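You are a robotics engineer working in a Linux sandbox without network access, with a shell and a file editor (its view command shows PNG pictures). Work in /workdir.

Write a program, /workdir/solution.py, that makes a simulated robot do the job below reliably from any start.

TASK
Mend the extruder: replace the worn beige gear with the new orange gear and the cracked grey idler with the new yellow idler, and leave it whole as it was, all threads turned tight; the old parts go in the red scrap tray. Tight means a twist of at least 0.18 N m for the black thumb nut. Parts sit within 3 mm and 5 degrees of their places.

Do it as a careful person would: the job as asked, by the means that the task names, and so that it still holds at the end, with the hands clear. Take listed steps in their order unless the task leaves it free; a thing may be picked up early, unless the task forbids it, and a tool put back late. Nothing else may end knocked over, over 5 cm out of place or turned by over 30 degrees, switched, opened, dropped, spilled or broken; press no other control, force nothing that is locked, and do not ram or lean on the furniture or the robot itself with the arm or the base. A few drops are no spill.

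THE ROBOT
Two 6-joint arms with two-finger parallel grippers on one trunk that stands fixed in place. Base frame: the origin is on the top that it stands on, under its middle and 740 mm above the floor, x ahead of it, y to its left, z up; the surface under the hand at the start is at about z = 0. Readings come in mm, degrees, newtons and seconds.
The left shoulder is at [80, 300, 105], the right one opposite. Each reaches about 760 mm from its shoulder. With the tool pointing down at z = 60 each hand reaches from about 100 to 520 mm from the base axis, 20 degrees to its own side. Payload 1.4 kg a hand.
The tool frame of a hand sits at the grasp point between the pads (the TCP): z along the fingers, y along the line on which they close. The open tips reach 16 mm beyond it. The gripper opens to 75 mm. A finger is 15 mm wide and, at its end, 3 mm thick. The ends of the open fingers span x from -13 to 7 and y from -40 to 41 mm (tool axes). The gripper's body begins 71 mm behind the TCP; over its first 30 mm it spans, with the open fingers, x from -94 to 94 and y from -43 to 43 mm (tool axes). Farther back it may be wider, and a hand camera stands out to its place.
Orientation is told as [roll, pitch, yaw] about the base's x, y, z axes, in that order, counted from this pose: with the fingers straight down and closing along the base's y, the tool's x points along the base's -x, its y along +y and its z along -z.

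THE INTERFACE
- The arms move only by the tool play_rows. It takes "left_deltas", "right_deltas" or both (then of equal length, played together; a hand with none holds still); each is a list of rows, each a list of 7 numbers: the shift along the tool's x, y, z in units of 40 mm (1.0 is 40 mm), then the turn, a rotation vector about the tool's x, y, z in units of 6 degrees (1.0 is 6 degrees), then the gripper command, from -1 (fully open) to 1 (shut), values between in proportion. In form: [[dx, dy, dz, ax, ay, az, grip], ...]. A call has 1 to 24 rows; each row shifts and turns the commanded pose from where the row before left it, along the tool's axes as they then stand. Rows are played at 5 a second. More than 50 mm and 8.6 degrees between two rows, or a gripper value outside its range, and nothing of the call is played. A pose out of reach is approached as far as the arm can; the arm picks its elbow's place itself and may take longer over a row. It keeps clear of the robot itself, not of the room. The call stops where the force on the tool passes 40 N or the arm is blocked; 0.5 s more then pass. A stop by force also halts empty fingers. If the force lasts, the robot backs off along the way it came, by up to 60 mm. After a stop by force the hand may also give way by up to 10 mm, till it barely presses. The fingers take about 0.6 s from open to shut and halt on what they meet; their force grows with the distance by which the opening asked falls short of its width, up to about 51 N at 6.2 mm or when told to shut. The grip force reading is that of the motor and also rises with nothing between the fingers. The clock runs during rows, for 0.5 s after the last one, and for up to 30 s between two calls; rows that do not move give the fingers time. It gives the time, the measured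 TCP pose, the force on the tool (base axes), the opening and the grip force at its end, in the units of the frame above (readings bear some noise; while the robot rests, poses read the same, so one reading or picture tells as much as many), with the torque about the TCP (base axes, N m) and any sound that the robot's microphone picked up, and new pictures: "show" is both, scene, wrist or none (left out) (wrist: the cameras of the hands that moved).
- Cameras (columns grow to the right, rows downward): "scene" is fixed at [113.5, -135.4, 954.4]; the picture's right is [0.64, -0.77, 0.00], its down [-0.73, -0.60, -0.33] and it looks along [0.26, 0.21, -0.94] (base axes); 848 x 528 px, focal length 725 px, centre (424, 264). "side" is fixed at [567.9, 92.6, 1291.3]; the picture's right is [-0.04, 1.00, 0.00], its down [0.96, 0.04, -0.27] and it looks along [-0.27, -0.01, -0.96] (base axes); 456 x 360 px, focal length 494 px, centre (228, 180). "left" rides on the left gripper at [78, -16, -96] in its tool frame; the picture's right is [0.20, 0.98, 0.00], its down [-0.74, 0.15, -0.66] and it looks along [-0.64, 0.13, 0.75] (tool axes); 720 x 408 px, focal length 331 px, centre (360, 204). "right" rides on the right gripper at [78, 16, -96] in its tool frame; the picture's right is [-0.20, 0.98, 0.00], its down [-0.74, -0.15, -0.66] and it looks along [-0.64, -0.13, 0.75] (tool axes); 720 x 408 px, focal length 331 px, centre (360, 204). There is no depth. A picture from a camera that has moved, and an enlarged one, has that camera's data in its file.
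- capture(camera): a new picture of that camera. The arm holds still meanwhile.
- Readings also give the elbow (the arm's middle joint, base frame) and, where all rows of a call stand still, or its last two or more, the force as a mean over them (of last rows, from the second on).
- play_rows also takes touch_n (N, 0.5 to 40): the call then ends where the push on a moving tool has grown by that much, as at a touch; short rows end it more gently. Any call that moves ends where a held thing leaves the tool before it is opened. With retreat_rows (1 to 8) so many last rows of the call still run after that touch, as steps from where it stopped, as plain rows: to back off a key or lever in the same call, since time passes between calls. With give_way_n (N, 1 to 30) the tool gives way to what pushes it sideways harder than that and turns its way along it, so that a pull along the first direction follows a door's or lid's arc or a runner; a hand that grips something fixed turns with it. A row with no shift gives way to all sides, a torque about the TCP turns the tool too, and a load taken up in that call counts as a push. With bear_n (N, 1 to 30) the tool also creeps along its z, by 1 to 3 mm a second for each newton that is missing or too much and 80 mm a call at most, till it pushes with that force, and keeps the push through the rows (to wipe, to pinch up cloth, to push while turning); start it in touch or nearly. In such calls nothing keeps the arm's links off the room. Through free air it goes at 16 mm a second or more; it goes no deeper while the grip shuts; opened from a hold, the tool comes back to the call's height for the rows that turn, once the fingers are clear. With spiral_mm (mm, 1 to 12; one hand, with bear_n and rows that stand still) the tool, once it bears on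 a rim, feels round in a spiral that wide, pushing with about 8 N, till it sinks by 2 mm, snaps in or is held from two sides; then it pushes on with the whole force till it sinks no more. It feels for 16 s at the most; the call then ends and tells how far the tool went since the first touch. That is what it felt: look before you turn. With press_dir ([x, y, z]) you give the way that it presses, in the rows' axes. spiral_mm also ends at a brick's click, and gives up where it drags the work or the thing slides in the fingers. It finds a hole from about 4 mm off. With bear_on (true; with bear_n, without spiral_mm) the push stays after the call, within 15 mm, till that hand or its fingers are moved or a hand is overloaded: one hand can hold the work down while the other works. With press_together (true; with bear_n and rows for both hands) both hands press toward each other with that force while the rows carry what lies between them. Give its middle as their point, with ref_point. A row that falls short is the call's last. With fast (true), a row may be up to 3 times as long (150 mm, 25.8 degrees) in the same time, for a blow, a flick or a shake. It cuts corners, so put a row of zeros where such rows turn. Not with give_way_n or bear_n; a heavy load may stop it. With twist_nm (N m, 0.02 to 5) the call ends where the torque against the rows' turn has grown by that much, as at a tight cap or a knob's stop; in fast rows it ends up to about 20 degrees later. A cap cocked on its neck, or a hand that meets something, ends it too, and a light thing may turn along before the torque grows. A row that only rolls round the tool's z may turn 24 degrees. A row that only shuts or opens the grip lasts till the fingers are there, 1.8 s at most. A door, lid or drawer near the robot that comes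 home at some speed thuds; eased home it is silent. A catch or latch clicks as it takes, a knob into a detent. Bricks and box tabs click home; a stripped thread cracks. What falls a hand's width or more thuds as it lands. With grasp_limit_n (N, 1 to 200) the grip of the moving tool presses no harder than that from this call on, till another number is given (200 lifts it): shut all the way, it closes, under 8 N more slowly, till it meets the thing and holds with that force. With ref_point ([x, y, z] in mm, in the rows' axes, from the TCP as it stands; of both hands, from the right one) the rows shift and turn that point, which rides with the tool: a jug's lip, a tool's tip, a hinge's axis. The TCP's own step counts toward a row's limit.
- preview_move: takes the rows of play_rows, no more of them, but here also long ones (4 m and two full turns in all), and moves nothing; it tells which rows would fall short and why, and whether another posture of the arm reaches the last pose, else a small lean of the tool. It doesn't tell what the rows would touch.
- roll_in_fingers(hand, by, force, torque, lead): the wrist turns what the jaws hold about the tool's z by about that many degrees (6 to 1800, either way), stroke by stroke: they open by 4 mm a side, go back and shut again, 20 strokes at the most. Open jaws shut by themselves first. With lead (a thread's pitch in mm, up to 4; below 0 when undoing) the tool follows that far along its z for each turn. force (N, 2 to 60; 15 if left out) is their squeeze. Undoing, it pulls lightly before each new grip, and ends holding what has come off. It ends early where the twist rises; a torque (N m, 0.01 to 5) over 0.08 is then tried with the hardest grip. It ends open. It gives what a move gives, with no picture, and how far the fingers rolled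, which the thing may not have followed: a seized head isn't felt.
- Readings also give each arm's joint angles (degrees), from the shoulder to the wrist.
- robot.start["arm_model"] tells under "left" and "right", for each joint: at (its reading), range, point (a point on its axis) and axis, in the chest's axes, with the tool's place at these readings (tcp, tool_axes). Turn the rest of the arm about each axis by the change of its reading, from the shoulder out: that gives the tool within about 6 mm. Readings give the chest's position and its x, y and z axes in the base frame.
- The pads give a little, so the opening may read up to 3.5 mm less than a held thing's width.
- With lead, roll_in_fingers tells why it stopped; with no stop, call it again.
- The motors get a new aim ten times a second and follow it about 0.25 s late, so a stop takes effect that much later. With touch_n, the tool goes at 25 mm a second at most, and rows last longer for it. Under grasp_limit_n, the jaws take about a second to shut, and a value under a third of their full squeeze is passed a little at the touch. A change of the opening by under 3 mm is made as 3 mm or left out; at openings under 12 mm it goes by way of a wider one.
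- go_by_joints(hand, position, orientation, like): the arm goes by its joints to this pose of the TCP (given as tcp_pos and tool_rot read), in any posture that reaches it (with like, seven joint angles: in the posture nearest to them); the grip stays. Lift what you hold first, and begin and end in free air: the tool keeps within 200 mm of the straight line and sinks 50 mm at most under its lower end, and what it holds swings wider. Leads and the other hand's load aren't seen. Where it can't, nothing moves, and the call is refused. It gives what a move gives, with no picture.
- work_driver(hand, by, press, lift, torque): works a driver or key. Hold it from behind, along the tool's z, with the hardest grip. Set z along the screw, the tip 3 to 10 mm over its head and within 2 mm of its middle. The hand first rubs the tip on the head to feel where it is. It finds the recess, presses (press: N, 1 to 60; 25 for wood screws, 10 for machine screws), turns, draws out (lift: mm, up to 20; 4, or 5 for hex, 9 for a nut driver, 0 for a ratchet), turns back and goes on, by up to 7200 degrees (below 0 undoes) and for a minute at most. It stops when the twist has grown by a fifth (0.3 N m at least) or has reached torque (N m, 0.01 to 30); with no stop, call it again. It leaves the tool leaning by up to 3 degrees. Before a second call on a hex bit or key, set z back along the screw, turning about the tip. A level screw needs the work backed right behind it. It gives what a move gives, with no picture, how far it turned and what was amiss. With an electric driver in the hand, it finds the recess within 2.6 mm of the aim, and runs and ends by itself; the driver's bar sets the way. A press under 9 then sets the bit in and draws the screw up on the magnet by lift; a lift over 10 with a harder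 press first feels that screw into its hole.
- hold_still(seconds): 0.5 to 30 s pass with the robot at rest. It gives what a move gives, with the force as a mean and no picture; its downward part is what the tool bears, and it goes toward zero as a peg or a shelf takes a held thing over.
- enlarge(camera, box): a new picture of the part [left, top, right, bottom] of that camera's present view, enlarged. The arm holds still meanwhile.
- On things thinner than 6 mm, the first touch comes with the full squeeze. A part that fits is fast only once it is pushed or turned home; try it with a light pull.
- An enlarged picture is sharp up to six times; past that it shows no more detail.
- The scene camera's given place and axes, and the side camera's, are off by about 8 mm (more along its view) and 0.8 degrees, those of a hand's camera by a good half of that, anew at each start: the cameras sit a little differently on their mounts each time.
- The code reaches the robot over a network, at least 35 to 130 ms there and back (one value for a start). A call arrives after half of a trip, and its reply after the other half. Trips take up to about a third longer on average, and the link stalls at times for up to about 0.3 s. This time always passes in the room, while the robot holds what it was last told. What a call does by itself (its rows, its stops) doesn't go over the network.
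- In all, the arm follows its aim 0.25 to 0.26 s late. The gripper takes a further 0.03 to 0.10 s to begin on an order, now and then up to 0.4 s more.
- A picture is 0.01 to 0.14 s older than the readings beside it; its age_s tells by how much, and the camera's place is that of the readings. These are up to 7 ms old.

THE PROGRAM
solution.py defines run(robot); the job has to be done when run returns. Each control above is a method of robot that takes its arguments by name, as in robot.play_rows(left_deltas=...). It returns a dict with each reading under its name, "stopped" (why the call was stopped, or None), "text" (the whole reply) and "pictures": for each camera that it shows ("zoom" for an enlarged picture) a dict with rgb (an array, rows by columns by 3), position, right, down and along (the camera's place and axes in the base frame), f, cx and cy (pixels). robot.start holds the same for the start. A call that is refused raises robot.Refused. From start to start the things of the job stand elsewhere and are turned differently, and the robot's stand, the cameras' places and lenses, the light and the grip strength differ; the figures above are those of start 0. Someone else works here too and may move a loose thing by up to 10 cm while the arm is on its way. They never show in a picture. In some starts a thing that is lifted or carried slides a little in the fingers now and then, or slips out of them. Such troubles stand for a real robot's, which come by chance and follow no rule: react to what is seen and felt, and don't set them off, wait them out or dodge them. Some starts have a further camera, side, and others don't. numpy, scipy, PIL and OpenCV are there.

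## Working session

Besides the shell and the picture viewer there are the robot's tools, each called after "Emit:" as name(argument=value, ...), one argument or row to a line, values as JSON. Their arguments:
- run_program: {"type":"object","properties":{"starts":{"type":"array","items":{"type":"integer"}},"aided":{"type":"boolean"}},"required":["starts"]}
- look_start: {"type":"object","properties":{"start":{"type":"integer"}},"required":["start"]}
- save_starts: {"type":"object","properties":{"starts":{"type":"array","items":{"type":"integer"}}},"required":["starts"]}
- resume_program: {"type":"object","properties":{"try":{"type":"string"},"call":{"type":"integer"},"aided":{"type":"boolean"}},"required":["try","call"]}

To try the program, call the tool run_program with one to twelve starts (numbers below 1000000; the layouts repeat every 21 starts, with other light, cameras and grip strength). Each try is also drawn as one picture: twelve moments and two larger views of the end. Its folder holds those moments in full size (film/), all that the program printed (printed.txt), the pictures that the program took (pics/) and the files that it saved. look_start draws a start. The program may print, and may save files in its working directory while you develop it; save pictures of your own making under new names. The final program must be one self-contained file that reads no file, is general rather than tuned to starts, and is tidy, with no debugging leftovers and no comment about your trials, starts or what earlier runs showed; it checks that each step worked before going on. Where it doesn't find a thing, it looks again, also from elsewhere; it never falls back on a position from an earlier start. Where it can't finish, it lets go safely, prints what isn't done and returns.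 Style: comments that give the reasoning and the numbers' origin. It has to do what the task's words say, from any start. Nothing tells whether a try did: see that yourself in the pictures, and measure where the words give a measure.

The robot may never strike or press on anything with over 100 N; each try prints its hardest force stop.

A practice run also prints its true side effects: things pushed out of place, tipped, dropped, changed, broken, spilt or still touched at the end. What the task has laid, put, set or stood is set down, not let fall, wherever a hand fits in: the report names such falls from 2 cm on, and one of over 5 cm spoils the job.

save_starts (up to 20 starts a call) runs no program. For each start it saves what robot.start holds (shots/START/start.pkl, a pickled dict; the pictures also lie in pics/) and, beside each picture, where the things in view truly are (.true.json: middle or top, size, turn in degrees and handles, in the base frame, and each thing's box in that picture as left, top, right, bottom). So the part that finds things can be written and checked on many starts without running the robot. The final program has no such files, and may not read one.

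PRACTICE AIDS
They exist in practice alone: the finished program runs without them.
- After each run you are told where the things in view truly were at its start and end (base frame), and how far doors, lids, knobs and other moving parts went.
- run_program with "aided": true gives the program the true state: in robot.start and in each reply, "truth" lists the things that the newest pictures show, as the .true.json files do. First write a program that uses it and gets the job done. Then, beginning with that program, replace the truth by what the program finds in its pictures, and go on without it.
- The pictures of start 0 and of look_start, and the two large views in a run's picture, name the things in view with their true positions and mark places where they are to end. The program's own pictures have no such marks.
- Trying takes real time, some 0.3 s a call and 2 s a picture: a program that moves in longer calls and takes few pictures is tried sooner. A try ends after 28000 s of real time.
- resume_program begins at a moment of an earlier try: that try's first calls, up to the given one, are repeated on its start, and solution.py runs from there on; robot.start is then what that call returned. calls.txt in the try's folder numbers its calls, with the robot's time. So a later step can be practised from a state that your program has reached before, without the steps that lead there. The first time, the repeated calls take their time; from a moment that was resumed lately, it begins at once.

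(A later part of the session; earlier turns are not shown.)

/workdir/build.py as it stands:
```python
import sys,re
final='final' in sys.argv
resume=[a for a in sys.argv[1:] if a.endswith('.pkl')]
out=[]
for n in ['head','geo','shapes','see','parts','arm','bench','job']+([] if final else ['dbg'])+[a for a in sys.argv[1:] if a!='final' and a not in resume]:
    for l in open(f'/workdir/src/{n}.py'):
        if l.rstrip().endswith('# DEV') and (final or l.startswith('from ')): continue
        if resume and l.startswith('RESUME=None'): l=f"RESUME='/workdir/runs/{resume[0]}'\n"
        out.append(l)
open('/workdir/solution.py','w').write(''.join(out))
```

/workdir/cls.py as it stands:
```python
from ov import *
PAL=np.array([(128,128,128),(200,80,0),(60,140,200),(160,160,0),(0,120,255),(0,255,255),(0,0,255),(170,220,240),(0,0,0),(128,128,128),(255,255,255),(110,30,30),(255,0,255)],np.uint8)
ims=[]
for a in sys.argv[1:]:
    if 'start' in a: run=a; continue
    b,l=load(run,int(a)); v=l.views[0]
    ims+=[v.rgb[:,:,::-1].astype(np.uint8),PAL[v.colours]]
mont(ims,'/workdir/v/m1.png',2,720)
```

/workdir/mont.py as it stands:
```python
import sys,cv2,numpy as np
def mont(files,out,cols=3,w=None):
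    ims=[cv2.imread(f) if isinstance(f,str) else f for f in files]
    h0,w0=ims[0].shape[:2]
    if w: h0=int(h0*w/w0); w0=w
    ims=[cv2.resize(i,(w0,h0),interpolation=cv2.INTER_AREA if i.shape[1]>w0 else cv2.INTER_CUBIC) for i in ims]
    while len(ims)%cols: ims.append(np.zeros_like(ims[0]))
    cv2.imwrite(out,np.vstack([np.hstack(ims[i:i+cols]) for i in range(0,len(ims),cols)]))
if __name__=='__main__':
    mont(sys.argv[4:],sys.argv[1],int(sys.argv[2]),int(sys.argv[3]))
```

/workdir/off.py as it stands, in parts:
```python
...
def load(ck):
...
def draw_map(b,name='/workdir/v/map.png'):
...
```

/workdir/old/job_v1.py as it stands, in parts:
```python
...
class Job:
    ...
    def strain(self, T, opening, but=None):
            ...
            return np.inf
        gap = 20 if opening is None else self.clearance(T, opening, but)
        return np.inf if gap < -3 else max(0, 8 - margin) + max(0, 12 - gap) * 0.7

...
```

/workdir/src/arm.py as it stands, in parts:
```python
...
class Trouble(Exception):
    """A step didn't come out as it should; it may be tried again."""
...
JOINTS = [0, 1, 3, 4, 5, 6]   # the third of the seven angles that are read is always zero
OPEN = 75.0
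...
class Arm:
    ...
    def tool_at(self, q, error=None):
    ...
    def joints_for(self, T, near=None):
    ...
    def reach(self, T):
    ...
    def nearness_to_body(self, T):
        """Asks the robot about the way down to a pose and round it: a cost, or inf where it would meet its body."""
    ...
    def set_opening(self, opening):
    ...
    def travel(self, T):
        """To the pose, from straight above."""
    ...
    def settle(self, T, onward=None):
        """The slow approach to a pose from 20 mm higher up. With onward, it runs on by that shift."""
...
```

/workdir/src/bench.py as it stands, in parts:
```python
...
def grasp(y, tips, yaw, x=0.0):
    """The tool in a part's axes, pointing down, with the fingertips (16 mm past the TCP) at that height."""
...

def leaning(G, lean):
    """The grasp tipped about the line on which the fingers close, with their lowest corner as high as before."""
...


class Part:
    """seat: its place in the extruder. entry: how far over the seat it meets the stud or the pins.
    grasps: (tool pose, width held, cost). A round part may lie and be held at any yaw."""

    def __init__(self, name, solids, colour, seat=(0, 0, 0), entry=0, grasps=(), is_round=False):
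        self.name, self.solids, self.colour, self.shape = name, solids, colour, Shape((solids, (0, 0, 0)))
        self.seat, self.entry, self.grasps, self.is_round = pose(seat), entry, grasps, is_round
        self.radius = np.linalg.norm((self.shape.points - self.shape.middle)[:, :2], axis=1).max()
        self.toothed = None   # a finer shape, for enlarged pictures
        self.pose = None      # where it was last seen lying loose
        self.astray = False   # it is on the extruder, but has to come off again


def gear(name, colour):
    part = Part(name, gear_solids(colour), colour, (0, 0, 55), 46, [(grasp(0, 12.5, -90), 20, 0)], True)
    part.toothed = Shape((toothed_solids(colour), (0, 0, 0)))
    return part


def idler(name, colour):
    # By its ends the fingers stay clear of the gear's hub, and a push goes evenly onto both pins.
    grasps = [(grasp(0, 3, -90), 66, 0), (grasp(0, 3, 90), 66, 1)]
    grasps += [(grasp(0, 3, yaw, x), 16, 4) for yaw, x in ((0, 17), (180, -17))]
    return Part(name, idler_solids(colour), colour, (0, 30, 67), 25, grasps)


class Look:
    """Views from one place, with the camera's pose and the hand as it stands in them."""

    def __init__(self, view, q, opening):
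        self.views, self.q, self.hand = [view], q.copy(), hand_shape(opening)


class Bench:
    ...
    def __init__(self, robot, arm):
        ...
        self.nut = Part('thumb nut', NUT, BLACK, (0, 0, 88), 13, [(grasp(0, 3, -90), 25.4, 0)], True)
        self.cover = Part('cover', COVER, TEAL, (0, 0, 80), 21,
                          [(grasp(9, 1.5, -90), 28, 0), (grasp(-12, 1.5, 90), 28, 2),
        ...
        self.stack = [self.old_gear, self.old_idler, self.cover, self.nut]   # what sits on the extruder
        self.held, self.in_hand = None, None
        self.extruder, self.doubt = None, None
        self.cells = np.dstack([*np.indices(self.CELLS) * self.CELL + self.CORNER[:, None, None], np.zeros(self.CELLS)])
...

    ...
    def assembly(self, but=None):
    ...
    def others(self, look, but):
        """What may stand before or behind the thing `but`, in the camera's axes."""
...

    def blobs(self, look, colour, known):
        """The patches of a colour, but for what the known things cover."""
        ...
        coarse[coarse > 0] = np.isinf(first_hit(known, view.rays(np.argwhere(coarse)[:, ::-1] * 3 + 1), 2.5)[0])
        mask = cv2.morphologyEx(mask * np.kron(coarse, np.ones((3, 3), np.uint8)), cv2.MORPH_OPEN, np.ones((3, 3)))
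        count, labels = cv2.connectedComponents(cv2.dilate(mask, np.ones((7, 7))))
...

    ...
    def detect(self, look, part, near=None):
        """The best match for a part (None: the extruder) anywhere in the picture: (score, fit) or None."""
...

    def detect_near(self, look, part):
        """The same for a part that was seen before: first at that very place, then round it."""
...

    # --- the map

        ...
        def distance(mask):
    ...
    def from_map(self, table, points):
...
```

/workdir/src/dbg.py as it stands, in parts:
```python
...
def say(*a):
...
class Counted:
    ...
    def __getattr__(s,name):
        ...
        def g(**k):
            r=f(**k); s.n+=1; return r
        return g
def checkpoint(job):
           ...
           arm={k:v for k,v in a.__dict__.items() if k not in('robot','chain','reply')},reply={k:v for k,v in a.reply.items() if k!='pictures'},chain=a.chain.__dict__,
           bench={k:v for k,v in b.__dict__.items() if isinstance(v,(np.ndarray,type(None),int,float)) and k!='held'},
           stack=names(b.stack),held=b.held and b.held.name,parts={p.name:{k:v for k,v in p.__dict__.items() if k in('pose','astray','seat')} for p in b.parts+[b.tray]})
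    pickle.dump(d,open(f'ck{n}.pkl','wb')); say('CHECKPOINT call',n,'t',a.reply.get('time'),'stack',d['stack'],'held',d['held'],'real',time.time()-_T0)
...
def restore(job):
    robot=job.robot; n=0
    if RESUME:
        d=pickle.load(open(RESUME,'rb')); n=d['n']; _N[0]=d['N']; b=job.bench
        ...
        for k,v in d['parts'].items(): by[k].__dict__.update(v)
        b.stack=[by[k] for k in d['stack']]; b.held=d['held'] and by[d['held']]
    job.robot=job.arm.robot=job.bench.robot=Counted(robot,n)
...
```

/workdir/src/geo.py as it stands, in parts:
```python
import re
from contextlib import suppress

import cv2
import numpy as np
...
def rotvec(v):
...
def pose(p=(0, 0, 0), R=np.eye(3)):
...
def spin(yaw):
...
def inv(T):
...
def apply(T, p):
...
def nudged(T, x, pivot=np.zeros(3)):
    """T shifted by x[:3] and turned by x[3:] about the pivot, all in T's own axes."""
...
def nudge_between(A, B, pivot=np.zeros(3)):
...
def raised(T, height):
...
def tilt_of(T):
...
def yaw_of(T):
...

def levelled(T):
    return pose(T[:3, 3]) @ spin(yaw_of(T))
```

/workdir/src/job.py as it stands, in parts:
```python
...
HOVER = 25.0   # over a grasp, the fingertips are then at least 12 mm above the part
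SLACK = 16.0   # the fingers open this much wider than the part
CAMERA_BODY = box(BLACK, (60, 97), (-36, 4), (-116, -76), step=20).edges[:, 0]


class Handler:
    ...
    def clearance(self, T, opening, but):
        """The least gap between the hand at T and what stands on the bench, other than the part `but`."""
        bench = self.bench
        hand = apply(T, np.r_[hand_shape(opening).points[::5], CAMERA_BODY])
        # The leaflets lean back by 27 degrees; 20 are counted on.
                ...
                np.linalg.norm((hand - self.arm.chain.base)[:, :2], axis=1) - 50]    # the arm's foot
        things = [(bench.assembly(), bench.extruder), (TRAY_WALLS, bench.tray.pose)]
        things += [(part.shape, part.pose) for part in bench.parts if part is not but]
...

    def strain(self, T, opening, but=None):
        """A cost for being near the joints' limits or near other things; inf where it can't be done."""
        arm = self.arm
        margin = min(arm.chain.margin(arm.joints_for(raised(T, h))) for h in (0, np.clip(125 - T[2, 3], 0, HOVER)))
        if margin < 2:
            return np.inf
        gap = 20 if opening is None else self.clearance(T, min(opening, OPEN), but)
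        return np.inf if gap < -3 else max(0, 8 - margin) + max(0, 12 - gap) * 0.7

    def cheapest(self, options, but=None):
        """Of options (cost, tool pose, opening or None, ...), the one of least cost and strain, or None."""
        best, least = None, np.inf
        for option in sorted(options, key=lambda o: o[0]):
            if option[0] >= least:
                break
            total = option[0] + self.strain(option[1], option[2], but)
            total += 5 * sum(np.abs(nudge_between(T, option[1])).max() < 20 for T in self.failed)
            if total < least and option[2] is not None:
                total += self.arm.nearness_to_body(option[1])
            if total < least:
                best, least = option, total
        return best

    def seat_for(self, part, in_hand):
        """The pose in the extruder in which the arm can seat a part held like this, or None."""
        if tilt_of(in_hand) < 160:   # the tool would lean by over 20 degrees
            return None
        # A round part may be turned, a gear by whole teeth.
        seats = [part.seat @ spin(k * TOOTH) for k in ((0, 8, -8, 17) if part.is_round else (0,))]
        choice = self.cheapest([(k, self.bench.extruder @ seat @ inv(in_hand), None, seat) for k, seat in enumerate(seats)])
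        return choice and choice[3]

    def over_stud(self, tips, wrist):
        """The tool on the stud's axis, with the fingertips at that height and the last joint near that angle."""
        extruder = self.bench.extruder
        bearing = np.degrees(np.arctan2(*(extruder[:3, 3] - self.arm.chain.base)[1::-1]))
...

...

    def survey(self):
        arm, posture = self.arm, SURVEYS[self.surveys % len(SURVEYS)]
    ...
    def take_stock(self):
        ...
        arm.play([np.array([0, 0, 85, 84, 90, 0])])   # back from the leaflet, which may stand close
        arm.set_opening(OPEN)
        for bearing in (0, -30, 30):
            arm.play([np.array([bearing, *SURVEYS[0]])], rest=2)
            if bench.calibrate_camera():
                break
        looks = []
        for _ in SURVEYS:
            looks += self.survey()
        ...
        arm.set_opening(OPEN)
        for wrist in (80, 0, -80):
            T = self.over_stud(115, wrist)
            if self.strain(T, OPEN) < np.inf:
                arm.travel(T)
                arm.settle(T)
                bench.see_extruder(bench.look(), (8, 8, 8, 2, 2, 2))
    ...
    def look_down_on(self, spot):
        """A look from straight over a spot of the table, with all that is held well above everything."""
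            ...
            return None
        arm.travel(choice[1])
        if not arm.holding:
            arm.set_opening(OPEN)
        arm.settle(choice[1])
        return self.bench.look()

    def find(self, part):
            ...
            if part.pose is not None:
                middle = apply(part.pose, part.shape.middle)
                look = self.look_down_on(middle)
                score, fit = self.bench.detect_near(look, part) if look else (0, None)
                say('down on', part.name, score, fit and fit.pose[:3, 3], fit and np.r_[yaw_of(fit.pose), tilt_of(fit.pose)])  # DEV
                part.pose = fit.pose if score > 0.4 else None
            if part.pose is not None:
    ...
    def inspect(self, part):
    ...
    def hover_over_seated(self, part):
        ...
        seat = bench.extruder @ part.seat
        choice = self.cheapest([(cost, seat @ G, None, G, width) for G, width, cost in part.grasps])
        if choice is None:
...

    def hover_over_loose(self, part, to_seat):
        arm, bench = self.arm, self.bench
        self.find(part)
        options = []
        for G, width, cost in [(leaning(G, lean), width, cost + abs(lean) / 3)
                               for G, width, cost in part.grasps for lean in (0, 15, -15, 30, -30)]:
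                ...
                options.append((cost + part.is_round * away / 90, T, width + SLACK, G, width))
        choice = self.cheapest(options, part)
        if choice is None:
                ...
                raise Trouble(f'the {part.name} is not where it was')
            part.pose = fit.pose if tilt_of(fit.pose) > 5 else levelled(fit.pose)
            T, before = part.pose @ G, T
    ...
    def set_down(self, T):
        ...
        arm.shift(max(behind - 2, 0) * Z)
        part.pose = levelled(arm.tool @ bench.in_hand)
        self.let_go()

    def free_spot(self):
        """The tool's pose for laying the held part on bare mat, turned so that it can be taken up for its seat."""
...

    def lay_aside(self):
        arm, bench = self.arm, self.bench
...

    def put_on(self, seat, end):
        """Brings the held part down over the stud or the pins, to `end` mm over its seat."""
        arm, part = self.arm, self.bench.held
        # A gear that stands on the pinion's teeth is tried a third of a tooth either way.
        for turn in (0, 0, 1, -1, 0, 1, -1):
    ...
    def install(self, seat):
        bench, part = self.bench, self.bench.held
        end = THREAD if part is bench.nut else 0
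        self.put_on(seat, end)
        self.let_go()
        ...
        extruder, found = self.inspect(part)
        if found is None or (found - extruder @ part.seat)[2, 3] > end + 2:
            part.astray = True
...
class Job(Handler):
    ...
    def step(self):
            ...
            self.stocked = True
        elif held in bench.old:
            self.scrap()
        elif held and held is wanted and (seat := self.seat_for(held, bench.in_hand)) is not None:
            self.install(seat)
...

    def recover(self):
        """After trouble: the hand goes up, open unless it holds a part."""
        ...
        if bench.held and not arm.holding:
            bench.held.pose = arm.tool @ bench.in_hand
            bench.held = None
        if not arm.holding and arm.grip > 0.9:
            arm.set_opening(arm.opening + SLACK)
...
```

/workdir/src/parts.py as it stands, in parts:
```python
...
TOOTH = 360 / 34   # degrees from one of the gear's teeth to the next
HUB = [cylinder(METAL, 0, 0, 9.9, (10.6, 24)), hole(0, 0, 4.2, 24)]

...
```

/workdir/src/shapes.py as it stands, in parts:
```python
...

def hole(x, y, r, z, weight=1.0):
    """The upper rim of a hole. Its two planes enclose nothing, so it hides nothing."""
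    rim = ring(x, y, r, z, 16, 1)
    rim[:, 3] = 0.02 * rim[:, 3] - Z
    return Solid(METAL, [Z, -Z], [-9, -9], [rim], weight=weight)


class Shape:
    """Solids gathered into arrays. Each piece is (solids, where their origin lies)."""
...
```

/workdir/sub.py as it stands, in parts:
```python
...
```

```bash
cd /workdir && python3 - <<'EOF'
from sub import sub
sub('bench',"mask = cv2.morphologyEx(mask * np.kron(coarse, np.ones((3, 3), np.uint8)), cv2.MORPH_OPEN, np.ones((3, 3)))","mask *= cv2.resize(coarse, mask.shape[::-1], interpolation=cv2.INTER_NEAREST)\n        mask = cv2.morphologyEx(mask, cv2.MORPH_OPEN, np.ones((3, 3)))")
EOF
python3 build.py; cat >> off.py <<'EOF'
import glob
def cks(run): return sorted((f.split('runs/')[1] for f in glob.glob(f'/workdir/runs/{run}/ck*')),key=lambda s:int(s.split('ck')[-1][:-4]))
def look_of(run,n):
    d=pickle.load(open(f'/workdir/runs/{run}/look{n:03d}.pkl','rb'))
    V=[View(dict(rgb=rgb,f=f,cx=c[0]+.5,cy=c[1]+.5),mat) for rgb,f,c,mat in d['views']]
    l=Look(V[0],d['q'],d['opening']); l.views=V; return l
QUIET[0]=True
Arm.nearness_to_body=lambda s,T:0
EOF
cat > t3.py <<'EOF'
from off import *
import time
from mont import mont
ims=[]
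for run in sys.argv[1:]:
    j=load(cks(run)[0]); b=j.bench; a=j.arm; t0=time.time()
    looks=[look_of(run,n) for n in range(2,8)]
    b.votes*=0; b.paper[:]=False; b.draw_map(looks); o=[]
    for p in (b.tray,b.new_gear,b.new_idler):
        r=[b.detect(l,p) for l in looks]; s,f=max(r,key=lambda x:x[0]); p.pose=f and f.pose
        o.append(f"{p.name[-4:]} {' '.join('%.2f'%x[0] if x[0] else '-' for x in r)} {f and f.pose[:3,3].round()}")
    t1=time.time()
    for p in (b.nut,b.cover):
        b.held,b.in_hand=p,inv(p.grasps[0][0]); a.opening=p.grasps[0][1]; b.stack.remove(p)
        try: p.pose=j.free_spot()@b.in_hand
        except Trouble: o.append('NO ROOM')
    print(run,*o,f'{t1-t0:.0f}s {time.time()-t1:.0f}s',sep=' | ')
    draw_map(b); ims.append(cv2.imread('/workdir/v/map.png')[200:,100:800])
mont(ims,'/workdir/v/m1.png',4,450)
EOF
python3 t3.py 024_start{2,3,5,6} 027_start{8,9,10,12,14,16,18,19}
```

```text
024_start2 | tray 0.76 0.49 - - - - [315. -32.   9.] | gear - - 0.76 0.70 0.65 0.61 [405. 370.  -1.] | dler - 0.72 0.56 - - - [183. 201.   6.] | 1s 4s
024_start3 | tray - 0.72 0.74 0.68 - - [302. 167.   1.] | gear - - - - 0.77 0.69 [172. 467.  -0.] | dler - - - 0.80 - 0.74 [385. 592.  -2.] | 1s 8s
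024_start5 | tray 0.68 - - - - - [303. -25.   7.] | gear - - - 0.70 0.69 0.73 [249. 361.   6.] | dler - 0.68 0.71 - - - [213. 130.   1.] | 1s 3s
024_start6 | tray - 0.55 0.66 0.66 - - [294. 166.   1.] | gear - - - - 0.82 - [186. 496.  10.] | dler - - 0.69 - 0.68 - [419. 373.   1.] | 1s 8s
027_start8 | tray 0.74 - - - - - [245. -90.  -2.] | gear - - 0.75 0.78 0.68 - [250. 308.  -5.] | dler 0.32 0.89 0.87 0.75 - - [169. 207.  10.] | 1s 5s
027_start9 | tray 0.67 0.68 - - - - [315. -25.   3.] | gear - 0.24 0.71 0.70 0.64 - [340. 384.  -0.] | dler 0.88 0.78 0.37 - - - [144. 173.   1.] | 1s 3s
027_start10 | tray 0.63 - - - - - [283. -33.   8.] | gear 0.82 0.69 0.56 - - - [138. 123.  -3.] | dler - 0.80 - 0.68 - - [411. 161.   1.] | 1s 2s
027_start12 | tray 0.75 - - - - - [253. -85.  -0.] | gear - 0.75 0.63 - - - [317. 134.  -6.] | dler - - 0.63 0.61 0.59 - [260. 329.   3.] | 1s 7s
027_start14 | tray 0.74 - - - - - [288. -34.   1.] | gear - 0.67 0.63 0.57 - - [151. 226. -10.] | dler - - 0.78 0.76 0.75 0.76 [320. 407.  -1.] | 2s 5s
027_start16 | tray 0.62 - - - - - [256. -92.  -3.] | gear 0.48 0.65 0.61 - - - [149. 189.   0.] | dler 0.67 0.45 0.30 - - - [114.  70.  -6.] | 1s 2s
027_start18 | tray 0.68 - - - - - [239. -92.   0.] | gear - 0.73 0.65 0.64 - - [240. 176.   5.] | dler - - 0.76 0.81 0.79 - [242. 281.   6.] | 1s 9s
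027_start19 | tray 0.59 0.63 - - - - [263. -30.   4.] | gear - - - 0.70 0.70 0.47 [213. 356.  -5.] | dler - - 0.90 0.81 0.88 - [307. 354.   2.] | 1s 4s
```

View /workdir/v/m1.png

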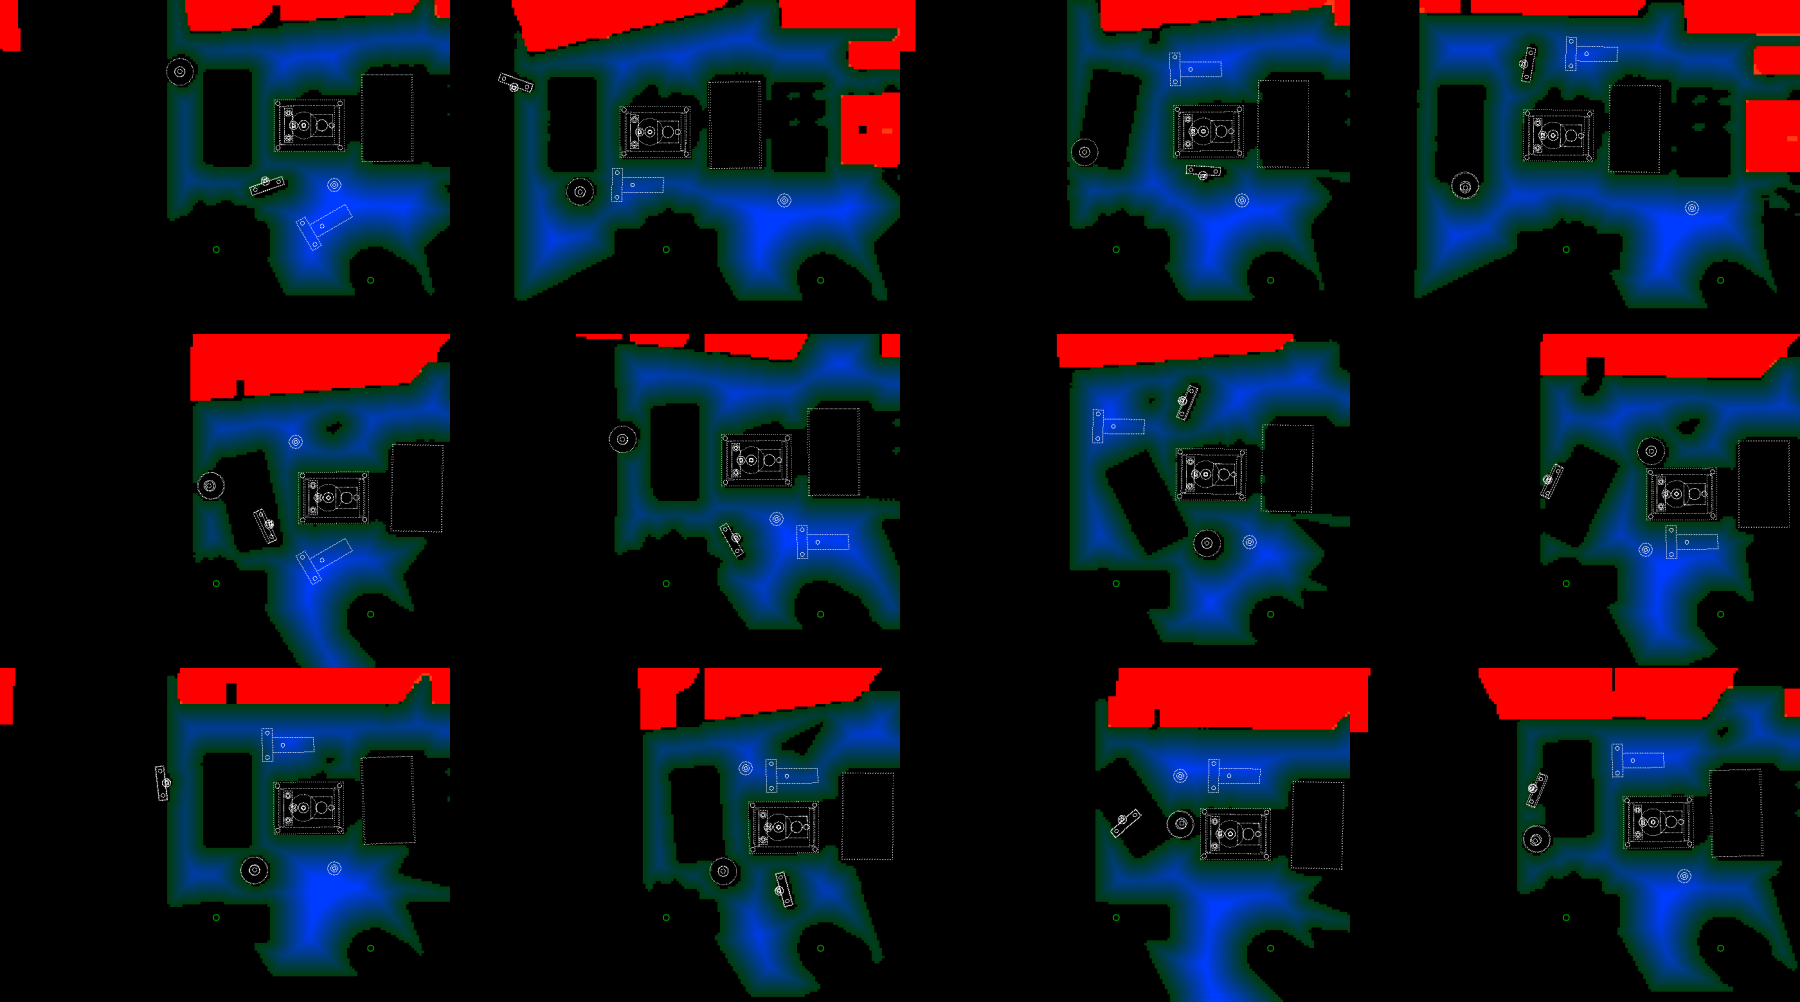

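```bash
cd /workdir && mkdir -p old/v3 && cp src/*.py old/v3/
python3 - <<'EOF'
from sub import sub
def cut(f,a,b,new):
    s=open('src/'+f+'.py').read(); i=s.index(a); k=s.index(b,i) if b else len(s)
    open('src/'+f+'.py','w').write(s[:i]+new+s[k:])
open('sub.py','a').write('''def cut(f,a,b,new):
    s=open('/workdir/src/'+f+'.py').read(); i=s.index(a); k=s.index(b,i) if b else len(s)
    open('/workdir/src/'+f+'.py','w').write(s[:i]+new+s[k:])
''')
# holes go through
cut('shapes','def hole(','class Shape','''def hole(x, y, r, z, weight=1.0):
    """The rims of a hole through a part that is z high. Its two planes enclose nothing, so it hides nothing."""
    rims = np.r_[ring(x, y, r, z, 16, 1), ring(x, y, r, 0, 16, -1)]
    rims[:, 3] = 0.02 * rims[:, 3] - rims[:, 2]
    return Solid(METAL, [Z, -Z], [-9, -9], [rims], weight=weight)


''')
sub('parts',"HUB = [cylinder(METAL, 0, 0, 9.9, (10.6, 24)), hole(0, 0, 4.2, 24)]","HUB = [cylinder(METAL, 0, 0, 9.9, (10.6, 24)), cylinder(METAL, 0, 0, 7, (0, 2), weight=0), hole(0, 0, 4.2, 24)]")
open('src/parts.py','a').write('''

def hand_points(opening):
    """Points on the outline of the hand with its camera."""
    return np.r_[hand_shape(min(opening, 75)).points, box(BLACK, (60, 97), (-36, 4), (-116, -76), step=4).edges[:, 0]]
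''')
sub('job',"CAMERA_BODY = box(BLACK, (60, 97), (-36, 4), (-116, -76), step=20).edges[:, 0]\n","")
sub('job',"hand = apply(T, np.r_[hand_shape(opening).points[::5], CAMERA_BODY])","hand = apply(T, hand_points(opening)[::5])")
sub('job',"self.clearance(T, min(opening, OPEN), but)","self.clearance(T, opening, but)")
sub('parts','def hand_points(','@lru_cache\ndef hand_points(')
sub('geo','from contextlib import suppress\n','from contextlib import suppress\nfrom functools import lru_cache\n')
open('src/see.py','a').write('''

class Patches:
    """Where a view shows a colour that the known things in it don't account for."""

    def __init__(self, view, colour, known):
        self.view, self.colour = view, colour
        coarse = np.dstack(np.meshgrid(*[np.arange(2, size, 4) for size in view.size]))
        depth, theirs = first_hit(known, view.rays(coarse.reshape(-1, 2)), 2.5)
        self.depth, self.unclear = (
            cv2.resize(np.float32(a).reshape(coarse.shape[:2]), tuple(view.size), interpolation=cv2.INTER_NEAREST)
            for a in (depth, shows_as(theirs, colour) | (theirs == METAL) | (depth < 140) & (theirs == BLACK)))
        self.mask = (shows_as(view.colours, colour) & (self.unclear == 0)).astype(np.uint8)

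    def blobs(self):
        mask = cv2.morphologyEx(self.mask, cv2.MORPH_OPEN, np.ones((3, 3)))
        count, labels = cv2.connectedComponents(cv2.dilate(mask, np.ones((7, 7))))
        blobs = [np.argwhere((labels == k) & (mask > 0))[:, ::-1] for k in range(1, count)]
        return [blob for blob in blobs if len(blob) > 60]

    def overlap(self, shape, T, corners):
        """How well a pose (in the camera) covers what lies within the corners, and the pixels from its middle to that."""
        view = self.view
        uv = np.r_[np.clip(view.project(apply(T, shape.points[::3])), 0, view.size - 1), corners]
        grid = np.stack(np.meshgrid(*np.linspace(uv.min(0), uv.max(0), 24).T), -1).reshape(-1, 2)
        (u, v), (depth, colour) = grid.T.astype(int), first_hit([(shape, T)], view.rays(grid))
        tells = (self.unclear[v, u] == 0) & ((depth < self.depth[v, u] + 8) | np.isinf(depth)) & (colour != METAL)
        expected, found = tells & (colour == self.colour), tells & (self.mask[v, u] > 0)
        if not expected.any() or not found.any():
            return 0.0, np.zeros(2)
        return (expected & found).sum() / (expected | found).sum(), grid[found].mean(0) - grid[expected].mean(0)
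''')
cut('bench','    def blobs(self','    # --- the map','''    def guesses(self, look, part, patches, blob):
        """Poses in which a part (None: the extruder) would make that blob, the likeliest first."""
        view, camera, shape = look.views[0], self.camera(look), part.shape if part else self.assembly()
        corners, tumbled = np.array([blob.min(0), blob.max(0)]), part and part.tumbled

        def at_height(uv, height):
            ray = camera[:3, :3] @ view.rays(uv)
            return camera[:3, 3] + ray * (height - camera[2, 3]) / min(ray[2], -0.05)

        # What has fallen may lie any way up, and on the extruder's deck or on its parts as well.
        tilts = [0 * X]
        if tumbled:
            tilts += [tilt * axis for tilt in part.tilts for axis in ((X,) if part.is_round else (X, -X, Y, -Y))]
        floors = [4] + [floor for floor in (55, 80) if tumbled
                        and np.linalg.norm((at_height(blob.mean(0), floor) - self.extruder[:3, 3])[:2]) < 90]
        ranked = []
        for floor, tilt, yaw in product(floors, tilts, range(0, 360, 15)):
            if yaw and part and part.is_round and not tilt.any():
                continue
            T = spin(yaw) @ pose(R=rotvec(tilt)) @ pose(-shape.middle)
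            height = floor - apply(T, shape.points)[:, 2].min()
            shift = patches.overlap(shape, inv(camera) @ pose(at_height(blob.mean(0), height)) @ T, corners)[1]
            T = pose(at_height(blob.mean(0) + shift, height)) @ T
            ranked.append((patches.overlap(shape, inv(camera) @ T, corners)[0], T))
        return [(T, corners) for cover, T in sorted(ranked, key=lambda r: -r[0])[:16 if tumbled else 4] if cover > 0.3]

    def detect(self, look, part, near=False):
        """The best match for a part (None: the extruder) in the picture, or only near where it was: (score, fit)."""
        view, camera = look.views[0], self.camera(look)
        shape, colour = (part.shape, part.colour) if part else (self.assembly(), TEAL)
        patches, size = Patches(view, colour, self.others(look, part)), np.prod(np.ptp(shape.points, axis=0)[:2])
        guesses = [(part.pose, np.zeros((0, 2)))] if near else []
        for blob in patches.blobs():
            ray = camera[:3, :3] @ view.rays(blob.mean(0))
            depth = (shape.middle[2] - camera[2, 3]) / min(ray[2], -0.05)
            middle = camera[:3, 3] + depth * ray
            if (0.15 < len(blob) * (depth / view.f) ** 2 / size < 3 and np.linalg.norm(middle - self.arm.chain.base) < 620
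                    and (not near or np.linalg.norm((middle - part.pose[:3, 3])[:2]) < 200)
                    and (not part or self.from_map(self.off_mat, middle) < 120)):   # floor and walls may have any colour
                guesses += self.guesses(look, part, patches, blob)
        found = []
        for T, corners in guesses:
            fit = self.fit(look, part, T, [7, 7, 10, 12, 12, 8] if part else [7, 7, 10, 3, 3, 8])
            seen = inv(camera) @ fit.pose
            in_view = min(1, fit.area * (apply(seen, shape.middle)[2] / view.f) ** 2 / (0.3 * size))
            found.append((fit.quality * patches.overlap(shape, seen, corners)[0] * in_view, fit))
        return max(found, key=lambda f: f[0], default=(0, None))

''')
sub('geo','from functools import lru_cache\n','from functools import lru_cache\nfrom itertools import product\n')
cut('bench','def leaning(','class Look:','''class Part:
    """seat: its place in the extruder. entry: how far over the seat it meets the stud or the pins.
    grasps: (tool pose, width held, cost). A round part may lie and be held at any yaw."""

    def __init__(self, name, solids, colour, seat=(0, 0, 0), entry=0, grasps=(), is_round=False):
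        self.name, self.solids, self.colour, self.shape = name, solids, colour, Shape((solids, (0, 0, 0)))
        self.seat, self.entry, self.grasps, self.is_round = pose(seat), entry, grasps, is_round
        self.radius = np.linalg.norm((self.shape.points - self.shape.middle)[:, :2], axis=1).max()
        # How it may lie after a fall. At 142 degrees a gear rests on its hub and its rim; what isn't round is the
        # same either way up.
        self.tilts = (30, 60, 90, 142, 180) if is_round else (30, 60, 90)
        self.toothed = None    # a finer shape, for enlarged pictures
        self.pose = None       # where it was last seen lying loose
        self.tumbled = False   # it may not be upright
        self.astray = False    # it is on the extruder, but has to come off again


def gear(name, colour):
    grasps = [(grasp(0, 12.5, -90), 20, 0), (grasp(0, 2.3, -90), 53, 8)]   # by the hub, by the rim
    part = Part(name, gear_solids(colour), colour, (0, 0, 55), 46, grasps, True)
    part.toothed = Shape((toothed_solids(colour), (0, 0, 0)))
    return part


def idler(name, colour):
    # By its ends the fingers stay clear of the gear's hub, and a push goes evenly onto both pins.
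    grasps = [(grasp(0, 3, -90), 66, 0), (grasp(0, 3, 90), 66, 1)]
    grasps += [(grasp(0, 3, yaw, x), 16, 4) for yaw, x in ((0, 17), (180, -17))]
    return Part(name, idler_solids(colour), colour, (0, 30, 67), 25, grasps)


''')
sub('geo','''def levelled(T):
    return pose(T[:3, 3]) @ spin(yaw_of(T))
''','''def levelled(T, within=180):
    return pose(T[:3, 3]) @ spin(yaw_of(T)) if tilt_of(T) < within else T
''')
sub('job','''                middle = apply(part.pose, part.shape.middle)
                look = self.look_down_on(middle)
                score, fit = self.bench.detect_near(look, part) if look else (0, None)
''','''                look = self.look_down_on(apply(part.pose, part.shape.middle))
                score, fit = self.bench.detect(look, part, near=True) if look else (0, None)
''')
sub('job','part.pose = fit.pose if score > 0.4 else None','part.pose = levelled(fit.pose, 7) if score > 0.4 else None')
cut('job','    def hover_over_loose(','        choice = self.cheapest(options, part)','''    def grasps_of(self, part, to_seat):
        """Options for grasping a loose part as it lies, with the tool tipped about the line on which the fingers close."""
        floor = apply(part.pose, part.shape.points)[:, 2].min()
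        for (upright, width, cost), lean in product(part.grasps, np.arange(-180, 180, 7.5)):
            G, hand = nudged(upright, lean * np.eye(6)[4], 12 * Z), hand_points(width + SLACK)
            poses = [part.pose @ spin(yaw) for yaw in (range(0, 360, 15) if part.is_round else (0,))]
            poses = [at for at in poses if tilt_of(at @ G) > 130]
            if not poses:
                continue
            # The fingers stop up to 4 mm short, so as to keep over the part's own flange and over the table.
            G = G @ pose(min(part.shape.distance(apply(G, hand)).min() - 1.2, 0) * Z)
            if part.shape.distance(apply(G, hand)).min() < 0.5:
                continue
            # A grasp that doesn't do for the seat costs a detour: the part is laid down and taken anew.
            cost += abs(lean) / 3 + 5 * (self.seat_for(part, inv(G), width) is None) if to_seat else 0
            for at in poses:
                short = max(floor + 1.2 - apply(at @ G, hand)[:, 2].min(), 0)
                T = at @ G @ pose(short / (at @ G)[2, 2] * Z)
                away = abs((yaw_of(T @ inv(self.arm.tool)) + 180) % 360 - 180)
                if short < 4:
                    yield (cost + (180 - tilt_of(T)) / 6 + short / 2 + part.is_round * away / 90,
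                           T, width + SLACK, inv(at) @ T, width)

    def hover_over_loose(self, part, to_seat):
        arm, bench = self.arm, self.bench
        self.find(part)
        options = self.grasps_of(part, to_seat)
''')
sub('job','part.pose = fit.pose if tilt_of(fit.pose) > 5 else levelled(fit.pose)','part.pose = levelled(fit.pose, 5)')
cut('job','    def strain(','    def over_stud(','''    def strain(self, T, opening, but=None):
        """A cost for being near the joints' limits or near other things; inf where it can't be done."""
        arm = self.arm
        margin = min(arm.chain.margin(arm.joints_for(raised(T, h))) for h in (0, np.clip(125 - T[2, 3], 0, HOVER)))
        if margin < 2:
            return np.inf
        gap = self.clearance(T, opening, but)
        return np.inf if gap < -3 else max(0, 8 - margin) + max(0, 12 - gap) * 0.7

    def cheapest(self, options, but=None, low=True):
        """Of options (cost, tool pose, opening, ...), the one of least cost and strain, or None.
        Only a low hand can meet the robot's body."""
        best, least = None, np.inf
        for option in sorted(options, key=lambda o: o[0]):
            if option[0] >= least:
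                break
            total = option[0] + self.strain(option[1], option[2], but)
            total += 5 * sum(np.abs(nudge_between(T, option[1])).max() < 20 for T in self.failed)
            if total < least and low:
                total += self.arm.nearness_to_body(option[1])
            if total < least:
                best, least = option, total
        return best

    def seat_for(self, part, in_hand, width):
        """The pose in the extruder in which the arm can seat a part held like this, or None."""
        if tilt_of(in_hand) < 160:   # the tool would lean by over 20 degrees
            return None
        # A round part may be turned, a gear by whole teeth.
        seats = [part.seat @ spin(k * TOOTH) for k in ((0, 8, -8, 17) if part.is_round else (0,))]
        choice = self.cheapest([(4 * k, self.bench.extruder @ seat @ inv(in_hand), round(width + SLACK), seat)
                                for k, seat in enumerate(seats)], part, low=False)
        return choice and choice[3]

''')
sub('job',"things = [(bench.assembly(), bench.extruder),","things = [(bench.assembly(but), bench.extruder),")
sub('job',"choice = self.cheapest([(cost, seat @ G, None, G, width) for G, width, cost in part.grasps])","choice = self.cheapest([(3 * cost, seat @ G, width + SLACK, G, width) for G, width, cost in part.grasps], part, low=False)")
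sub('job','self.seat_for(held, bench.in_hand)','self.seat_for(held, bench.in_hand, self.arm.opening)')
cut('job','    def free_spot(self):','    def lay_aside(self):','''    def ways_to_lie(self):
        """The held part's poses on the table's origin that leave the hand clear of the table: (tilt, pose, hand).
        From a tilt of up to 30 degrees it settles upright by itself."""
        part, in_hand = self.bench.held, self.bench.in_hand
        for tilt in (0, 15, -15, 30, -30, *[side * tilt for tilt in part.tilts[2:] for side in (1, -1)]):
            lying = pose(R=rotvec(tilt * in_hand[1, :3])) @ pose(-part.shape.middle)
            lying = raised(lying, -apply(lying, part.shape.points)[:, 2].min())
            hand = apply(lying @ inv(in_hand), hand_points(round(self.arm.opening + SLACK)))
            if hand[:, 2].min() > -3:
                yield abs(tilt), lying, hand

    def free_spot(self):
        """The tool's pose for laying the held part on bare mat, as near upright and as it will be seated as may be."""
        arm, bench, part = self.arm, self.bench, self.bench.held
        room = bench.room
        for other in bench.parts:
            if other.pose is not None:
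                away = (bench.cells - apply(other.pose, other.shape.middle))[..., :2]
                room = np.minimum(room, np.linalg.norm(away, axis=-1) - other.radius)
        spots = bench.cells[::3, ::3][room[::3, ::3] > 10]
        # Best are spots near the extruder and at the arm's middle reach.
        costs = (np.linalg.norm(spots - bench.extruder[:3, 3], axis=1) / 100
                 + np.abs(np.linalg.norm(spots - arm.chain.base, axis=1) - 260) / 60)
        options = []
        for (tilt, lying, hand), yaw in product(self.ways_to_lie(), range(-180, 180, 30)):
            # The part needs room, and so does what there is of the hand under 25 mm.
            outline, turn = np.r_[apply(lying, part.shape.points[::3]), hand[hand[:, 2] < 25][::3]], spin(yaw_of(bench.extruder) + yaw)
            spare = bench.from_map(room, spots[:, None] + apply(turn, outline)).min(axis=1)
            T = turn @ lying @ inv(bench.in_hand)
            options += [(cost + tilt / 3 + abs(yaw) / 90 + max(30 - gap, 0) / 6, pose(spot) @ T, round(arm.opening + SLACK))
                        for spot, cost, gap in zip(spots, costs, spare) if gap > 6]
        choice = self.cheapest(options, part)
        if choice is None:
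            raise Trouble(f'there is no room to lay the {part.name} down')
        say('aside', part.name, choice[0], (choice[1] @ bench.in_hand)[:3, 3], yaw_of(choice[1] @ bench.in_hand), 'tilt', tilt_of(choice[1] @ bench.in_hand), 'tool', 180 - tilt_of(choice[1]), len(options))  # DEV
        return choice[1]

''')
sub('job','''        part.pose = levelled(arm.tool @ bench.in_hand)
''','''        part.pose, part.tumbled = levelled(arm.tool @ bench.in_hand, 40), tilt_of(T @ bench.in_hand) > 5
''')
cut('job','''        options = []
        for x, y in np.ndindex(13, 3):''','        choice = self.cheapest(options, part)','''        lying = min(self.ways_to_lie(), key=lambda way: way[0] / 10 - tilt_of(way[1] @ inv(bench.in_hand)), default=None)
        options = []
        for x, y, yaw in product(range(-48, 49, 8), (-8, 0, 8), range(-180, 180, 30)) if lying else ():
            at = tray @ pose((x, y, TRAY_FLOOR)) @ spin(yaw) @ lying[1]
            gap = min(shape.distance(apply(inv(its) @ at, part.shape.points[::4])).min() for shape, its in things)
            cost = abs(x - (-48 if part.is_round else 30)) / 10 + abs(yaw) / 120 + max(10 - gap, 0) / 2
            options.append((cost, at @ inv(bench.in_hand), round(arm.opening + SLACK)))
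''')
sub('job','''        elif held in bench.old:''','''        elif bench.fallen:
            self.trace_fallen()
        elif held in bench.old:''')
sub('job','''            bench.held.pose = arm.tool @ bench.in_hand
            bench.held = None
''','''            bench.fallen, bench.held = bench.held, None
            bench.fallen.pose, bench.fallen.tumbled = levelled(arm.tool @ bench.in_hand), True
            bench.fallen.pose[2, 3] = 0
''')
sub('bench','        self.held, self.in_hand = None, None\n','        self.held, self.in_hand, self.fallen = None, None, None\n')
sub('job','''    def recover(self):''','''    def trace_fallen(self):
        """A part that has slipped out may have dropped onto its seat; if it lies in the way, it is taken up at once."""
        bench = self.bench
        part, bench.fallen = bench.fallen, None
        if np.linalg.norm((part.pose - bench.extruder @ part.seat)[:2, 3]) < 15:
            self.hover_over(self.over_stud(115, -60))
            extruder, found = self.inspect(part)
            if found is not None:
                bench.stack.append(part)
                part.pose, part.astray = None, (found - extruder @ part.seat)[2, 3] > part.stands + 2
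                return
        self.find(part)
        if apply(part.pose, part.shape.middle)[2] > 40:
            self.take(part, part not in bench.old)

    def recover(self):''')
sub('job','''            self.hover_over(self.over_stud(115, -60))
''','''            self.look_from(self.over_stud(115, -60))
''')
sub('job','''        arm.set_opening(OPEN)
        for wrist in (80, 0, -80):
            T = self.over_stud(115, wrist)
            if self.strain(T, OPEN) < np.inf:
                arm.travel(T)
                arm.settle(T)
''','''        for wrist in (80, 0, -80):
            T = self.over_stud(115, wrist)
            if self.strain(T, OPEN) < np.inf:
                self.look_from(T)
''')
sub('job','''        arm.travel(choice[1])
        if not arm.holding:
            arm.set_opening(OPEN)
        arm.settle(choice[1])
        return''','''        self.look_from(choice[1])
        return''')
sub('job','''    def survey(self):''','''    def look_from(self, T):
        arm = self.arm
        arm.travel(T)
        if not arm.holding and arm.opening < OPEN - 3:
            arm.set_opening(OPEN)
        arm.settle(T)

    def survey(self):''')
sub('job','''        end = THREAD if part is bench.nut else 0
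        self.put_on(seat, end)''','''        self.put_on(seat)''')
sub('job','[2, 3] > end + 2:','[2, 3] > part.stands + 2:')
sub('job','''    def put_on(self, seat, end):
        """Brings the held part down over the stud or the pins, to `end` mm over its seat."""
        arm, part = self.arm, self.bench.held
''','''    def put_on(self, seat):
        """Brings the held part down over the stud or the pins."""
        arm, part, end = self.arm, self.bench.held, self.bench.held.stands
''')
sub('bench',"        self.toothed = None    #","        self.stands = 0        # how high over its seat it stands when it has been put on\n        self.toothed = None    #")
sub('bench',"        self.cover = Part(","        self.nut.stands = THREAD\n        self.cover = Part(")
# dev: forced drops
sub('dbg','''            r=f(**k); s.n+=1; return r
''','''            j=_JOB[0]
            if name=='play_rows' and DROPS and j.arm.holding and j.bench.held.name==DROPS[0][0] and not j.arm.reply.get('dropped'):
                rows=k['left_deltas']; _CARRIED[0]+=len(rows)
                if _CARRIED[0]>=DROPS[0][1]:
                    rows=[list(r) for r in rows[:max(len(rows)-(_CARRIED[0]-DROPS[0][1])+2,1)]]
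                    g_=1-2*min(j.arm.opening+10,75)/75
                    for r in rows[-3:]: r[6]=g_
                    f(left_deltas=rows+[[0]*6+[g_]]*2*(len(rows)<22)); r=f(left_deltas=[[0]*6+[1]]*3); s.n+=2
                    say('DROPPED',DROPS.pop(0),'tcp',j.arm.tool_at(np.array(r['left_joint angles'])[JOINTS])[:3,3]); _CARRIED[0]=0
                    r['stopped']='left the tool'; return r
            r=f(**k); s.n+=1
            for t in r.get('truth') or []:
                if any(w in t['name'] for w in ('gear','idler','cover','black thumb')) and t.get('tilt'): say('  truth',t['name'],t.get('centre'),t.get('yaw'),t.get('tilt'))
            return r
''')
sub('dbg','MAXT=4\n','MAXT=4\nDROPS=[]\n_JOB=[None]; _CARRIED=[0]\n')
sub('dbg','    robot=job.robot; n=0\n','    robot=job.robot; n=0; _JOB[0]=job\n')
sub('dbg',"and k!='held'},","and k not in('held','fallen')},fallen=b.fallen and b.fallen.name,")
sub('dbg',"('pose','astray','seat')","('pose','astray','seat','tumbled')")
sub('dbg',"b.held=d['held'] and by[d['held']]","b.held=d['held'] and by[d['held']]; b.fallen=d.get('fallen') and by[d['fallen']]\n        if b.off_mat is None: b.off_mat=0*b.room; b.votes=1.0*(b.room>0); b.paper=b.leaflets<0")
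EOF
python3 build.py; python3 t3.py 024_start{2,3,5,6} 027_start{8,9,10,12,14,16,18,19} | cut -c1-220
```

```text
024_start2 | tray 0.75 0.60 0.76 - - - [315. -28.  10.] | gear - 0.12 0.88 0.76 0.72 0.69 [405. 370.  -1.] | dler - 0.75 0.57 - - - [183. 201.   5.] | 3s 2s
024_start3 | tray - 0.71 0.75 0.70 - - [302. 168.   1.] | gear - - 0.26 - 0.81 0.76 [172. 467.  -0.] | dler - - - 0.77 - 0.73 [385. 592.  -3.] | 2s 5s
024_start5 | tray 0.68 - - - - - [303. -26.   7.] | gear - 0.10 - 0.73 0.76 0.81 [247. 361.   8.] | dler - 0.70 0.74 - - - [213. 131.   1.] | 2s 2s
024_start6 | tray - 0.54 0.67 0.67 - - [293. 160.   1.] | gear - - - - 0.82 - [186. 496.  10.] | dler - - 0.71 - 0.64 - [419. 373.   1.] | 2s 5s
027_start8 | tray 0.80 - - - - - [243. -87.   1.] | gear - - 0.73 0.77 0.70 - [251. 311.  -5.] | dler 0.58 0.86 0.88 0.77 - - [169. 206.  10.] | 2s 3s
027_start9 | tray 0.67 0.69 - - - - [315. -24.  -1.] | gear - 0.22 0.86 0.76 0.71 - [340. 384.   1.] | dler 0.88 0.79 0.39 - - - [144. 173.   2.] | 2s 2s
027_start10 | tray 0.64 - - - - - [283. -40.   7.] | gear 0.80 0.70 0.60 - - - [138. 122.  -5.] | dler - 0.83 - 0.70 - - [411. 161.   1.] | 2s 1s
027_start12 | tray 0.73 - - - - - [252. -84.   1.] | gear - 0.79 0.69 - - - [317. 134.  -6.] | dler - - 0.70 0.62 0.59 - [260. 329.   3.] | 2s 4s
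027_start14 | tray 0.71 - - - - - [288. -34.   1.] | gear - 0.70 0.72 0.59 - - [154. 223. -13.] | dler - - 0.80 0.76 0.77 0.73 [319. 407.   2.] | 3s 2s
027_start16 | tray 0.70 - - - - - [252. -85.   4.] | gear 0.49 0.68 0.66 - - - [146. 187.  -8.] | dler 0.67 0.45 0.32 - - - [113.  69.  -7.] | 2s 1s
027_start18 | tray 0.73 - - - - - [239. -91.   0.] | gear - 0.80 0.74 0.73 - - [240. 176.   5.] | dler - - 0.75 0.79 0.80 - [242. 282.   6.] | 2s 5s
027_start19 | tray 0.60 0.68 - - - - [263. -29.   5.] | gear - - 0.27 0.74 0.72 0.43 [213. 356.  -6.] | dler - - 0.64 0.83 0.87 - [308. 354.   3.] | 2s 2s
```

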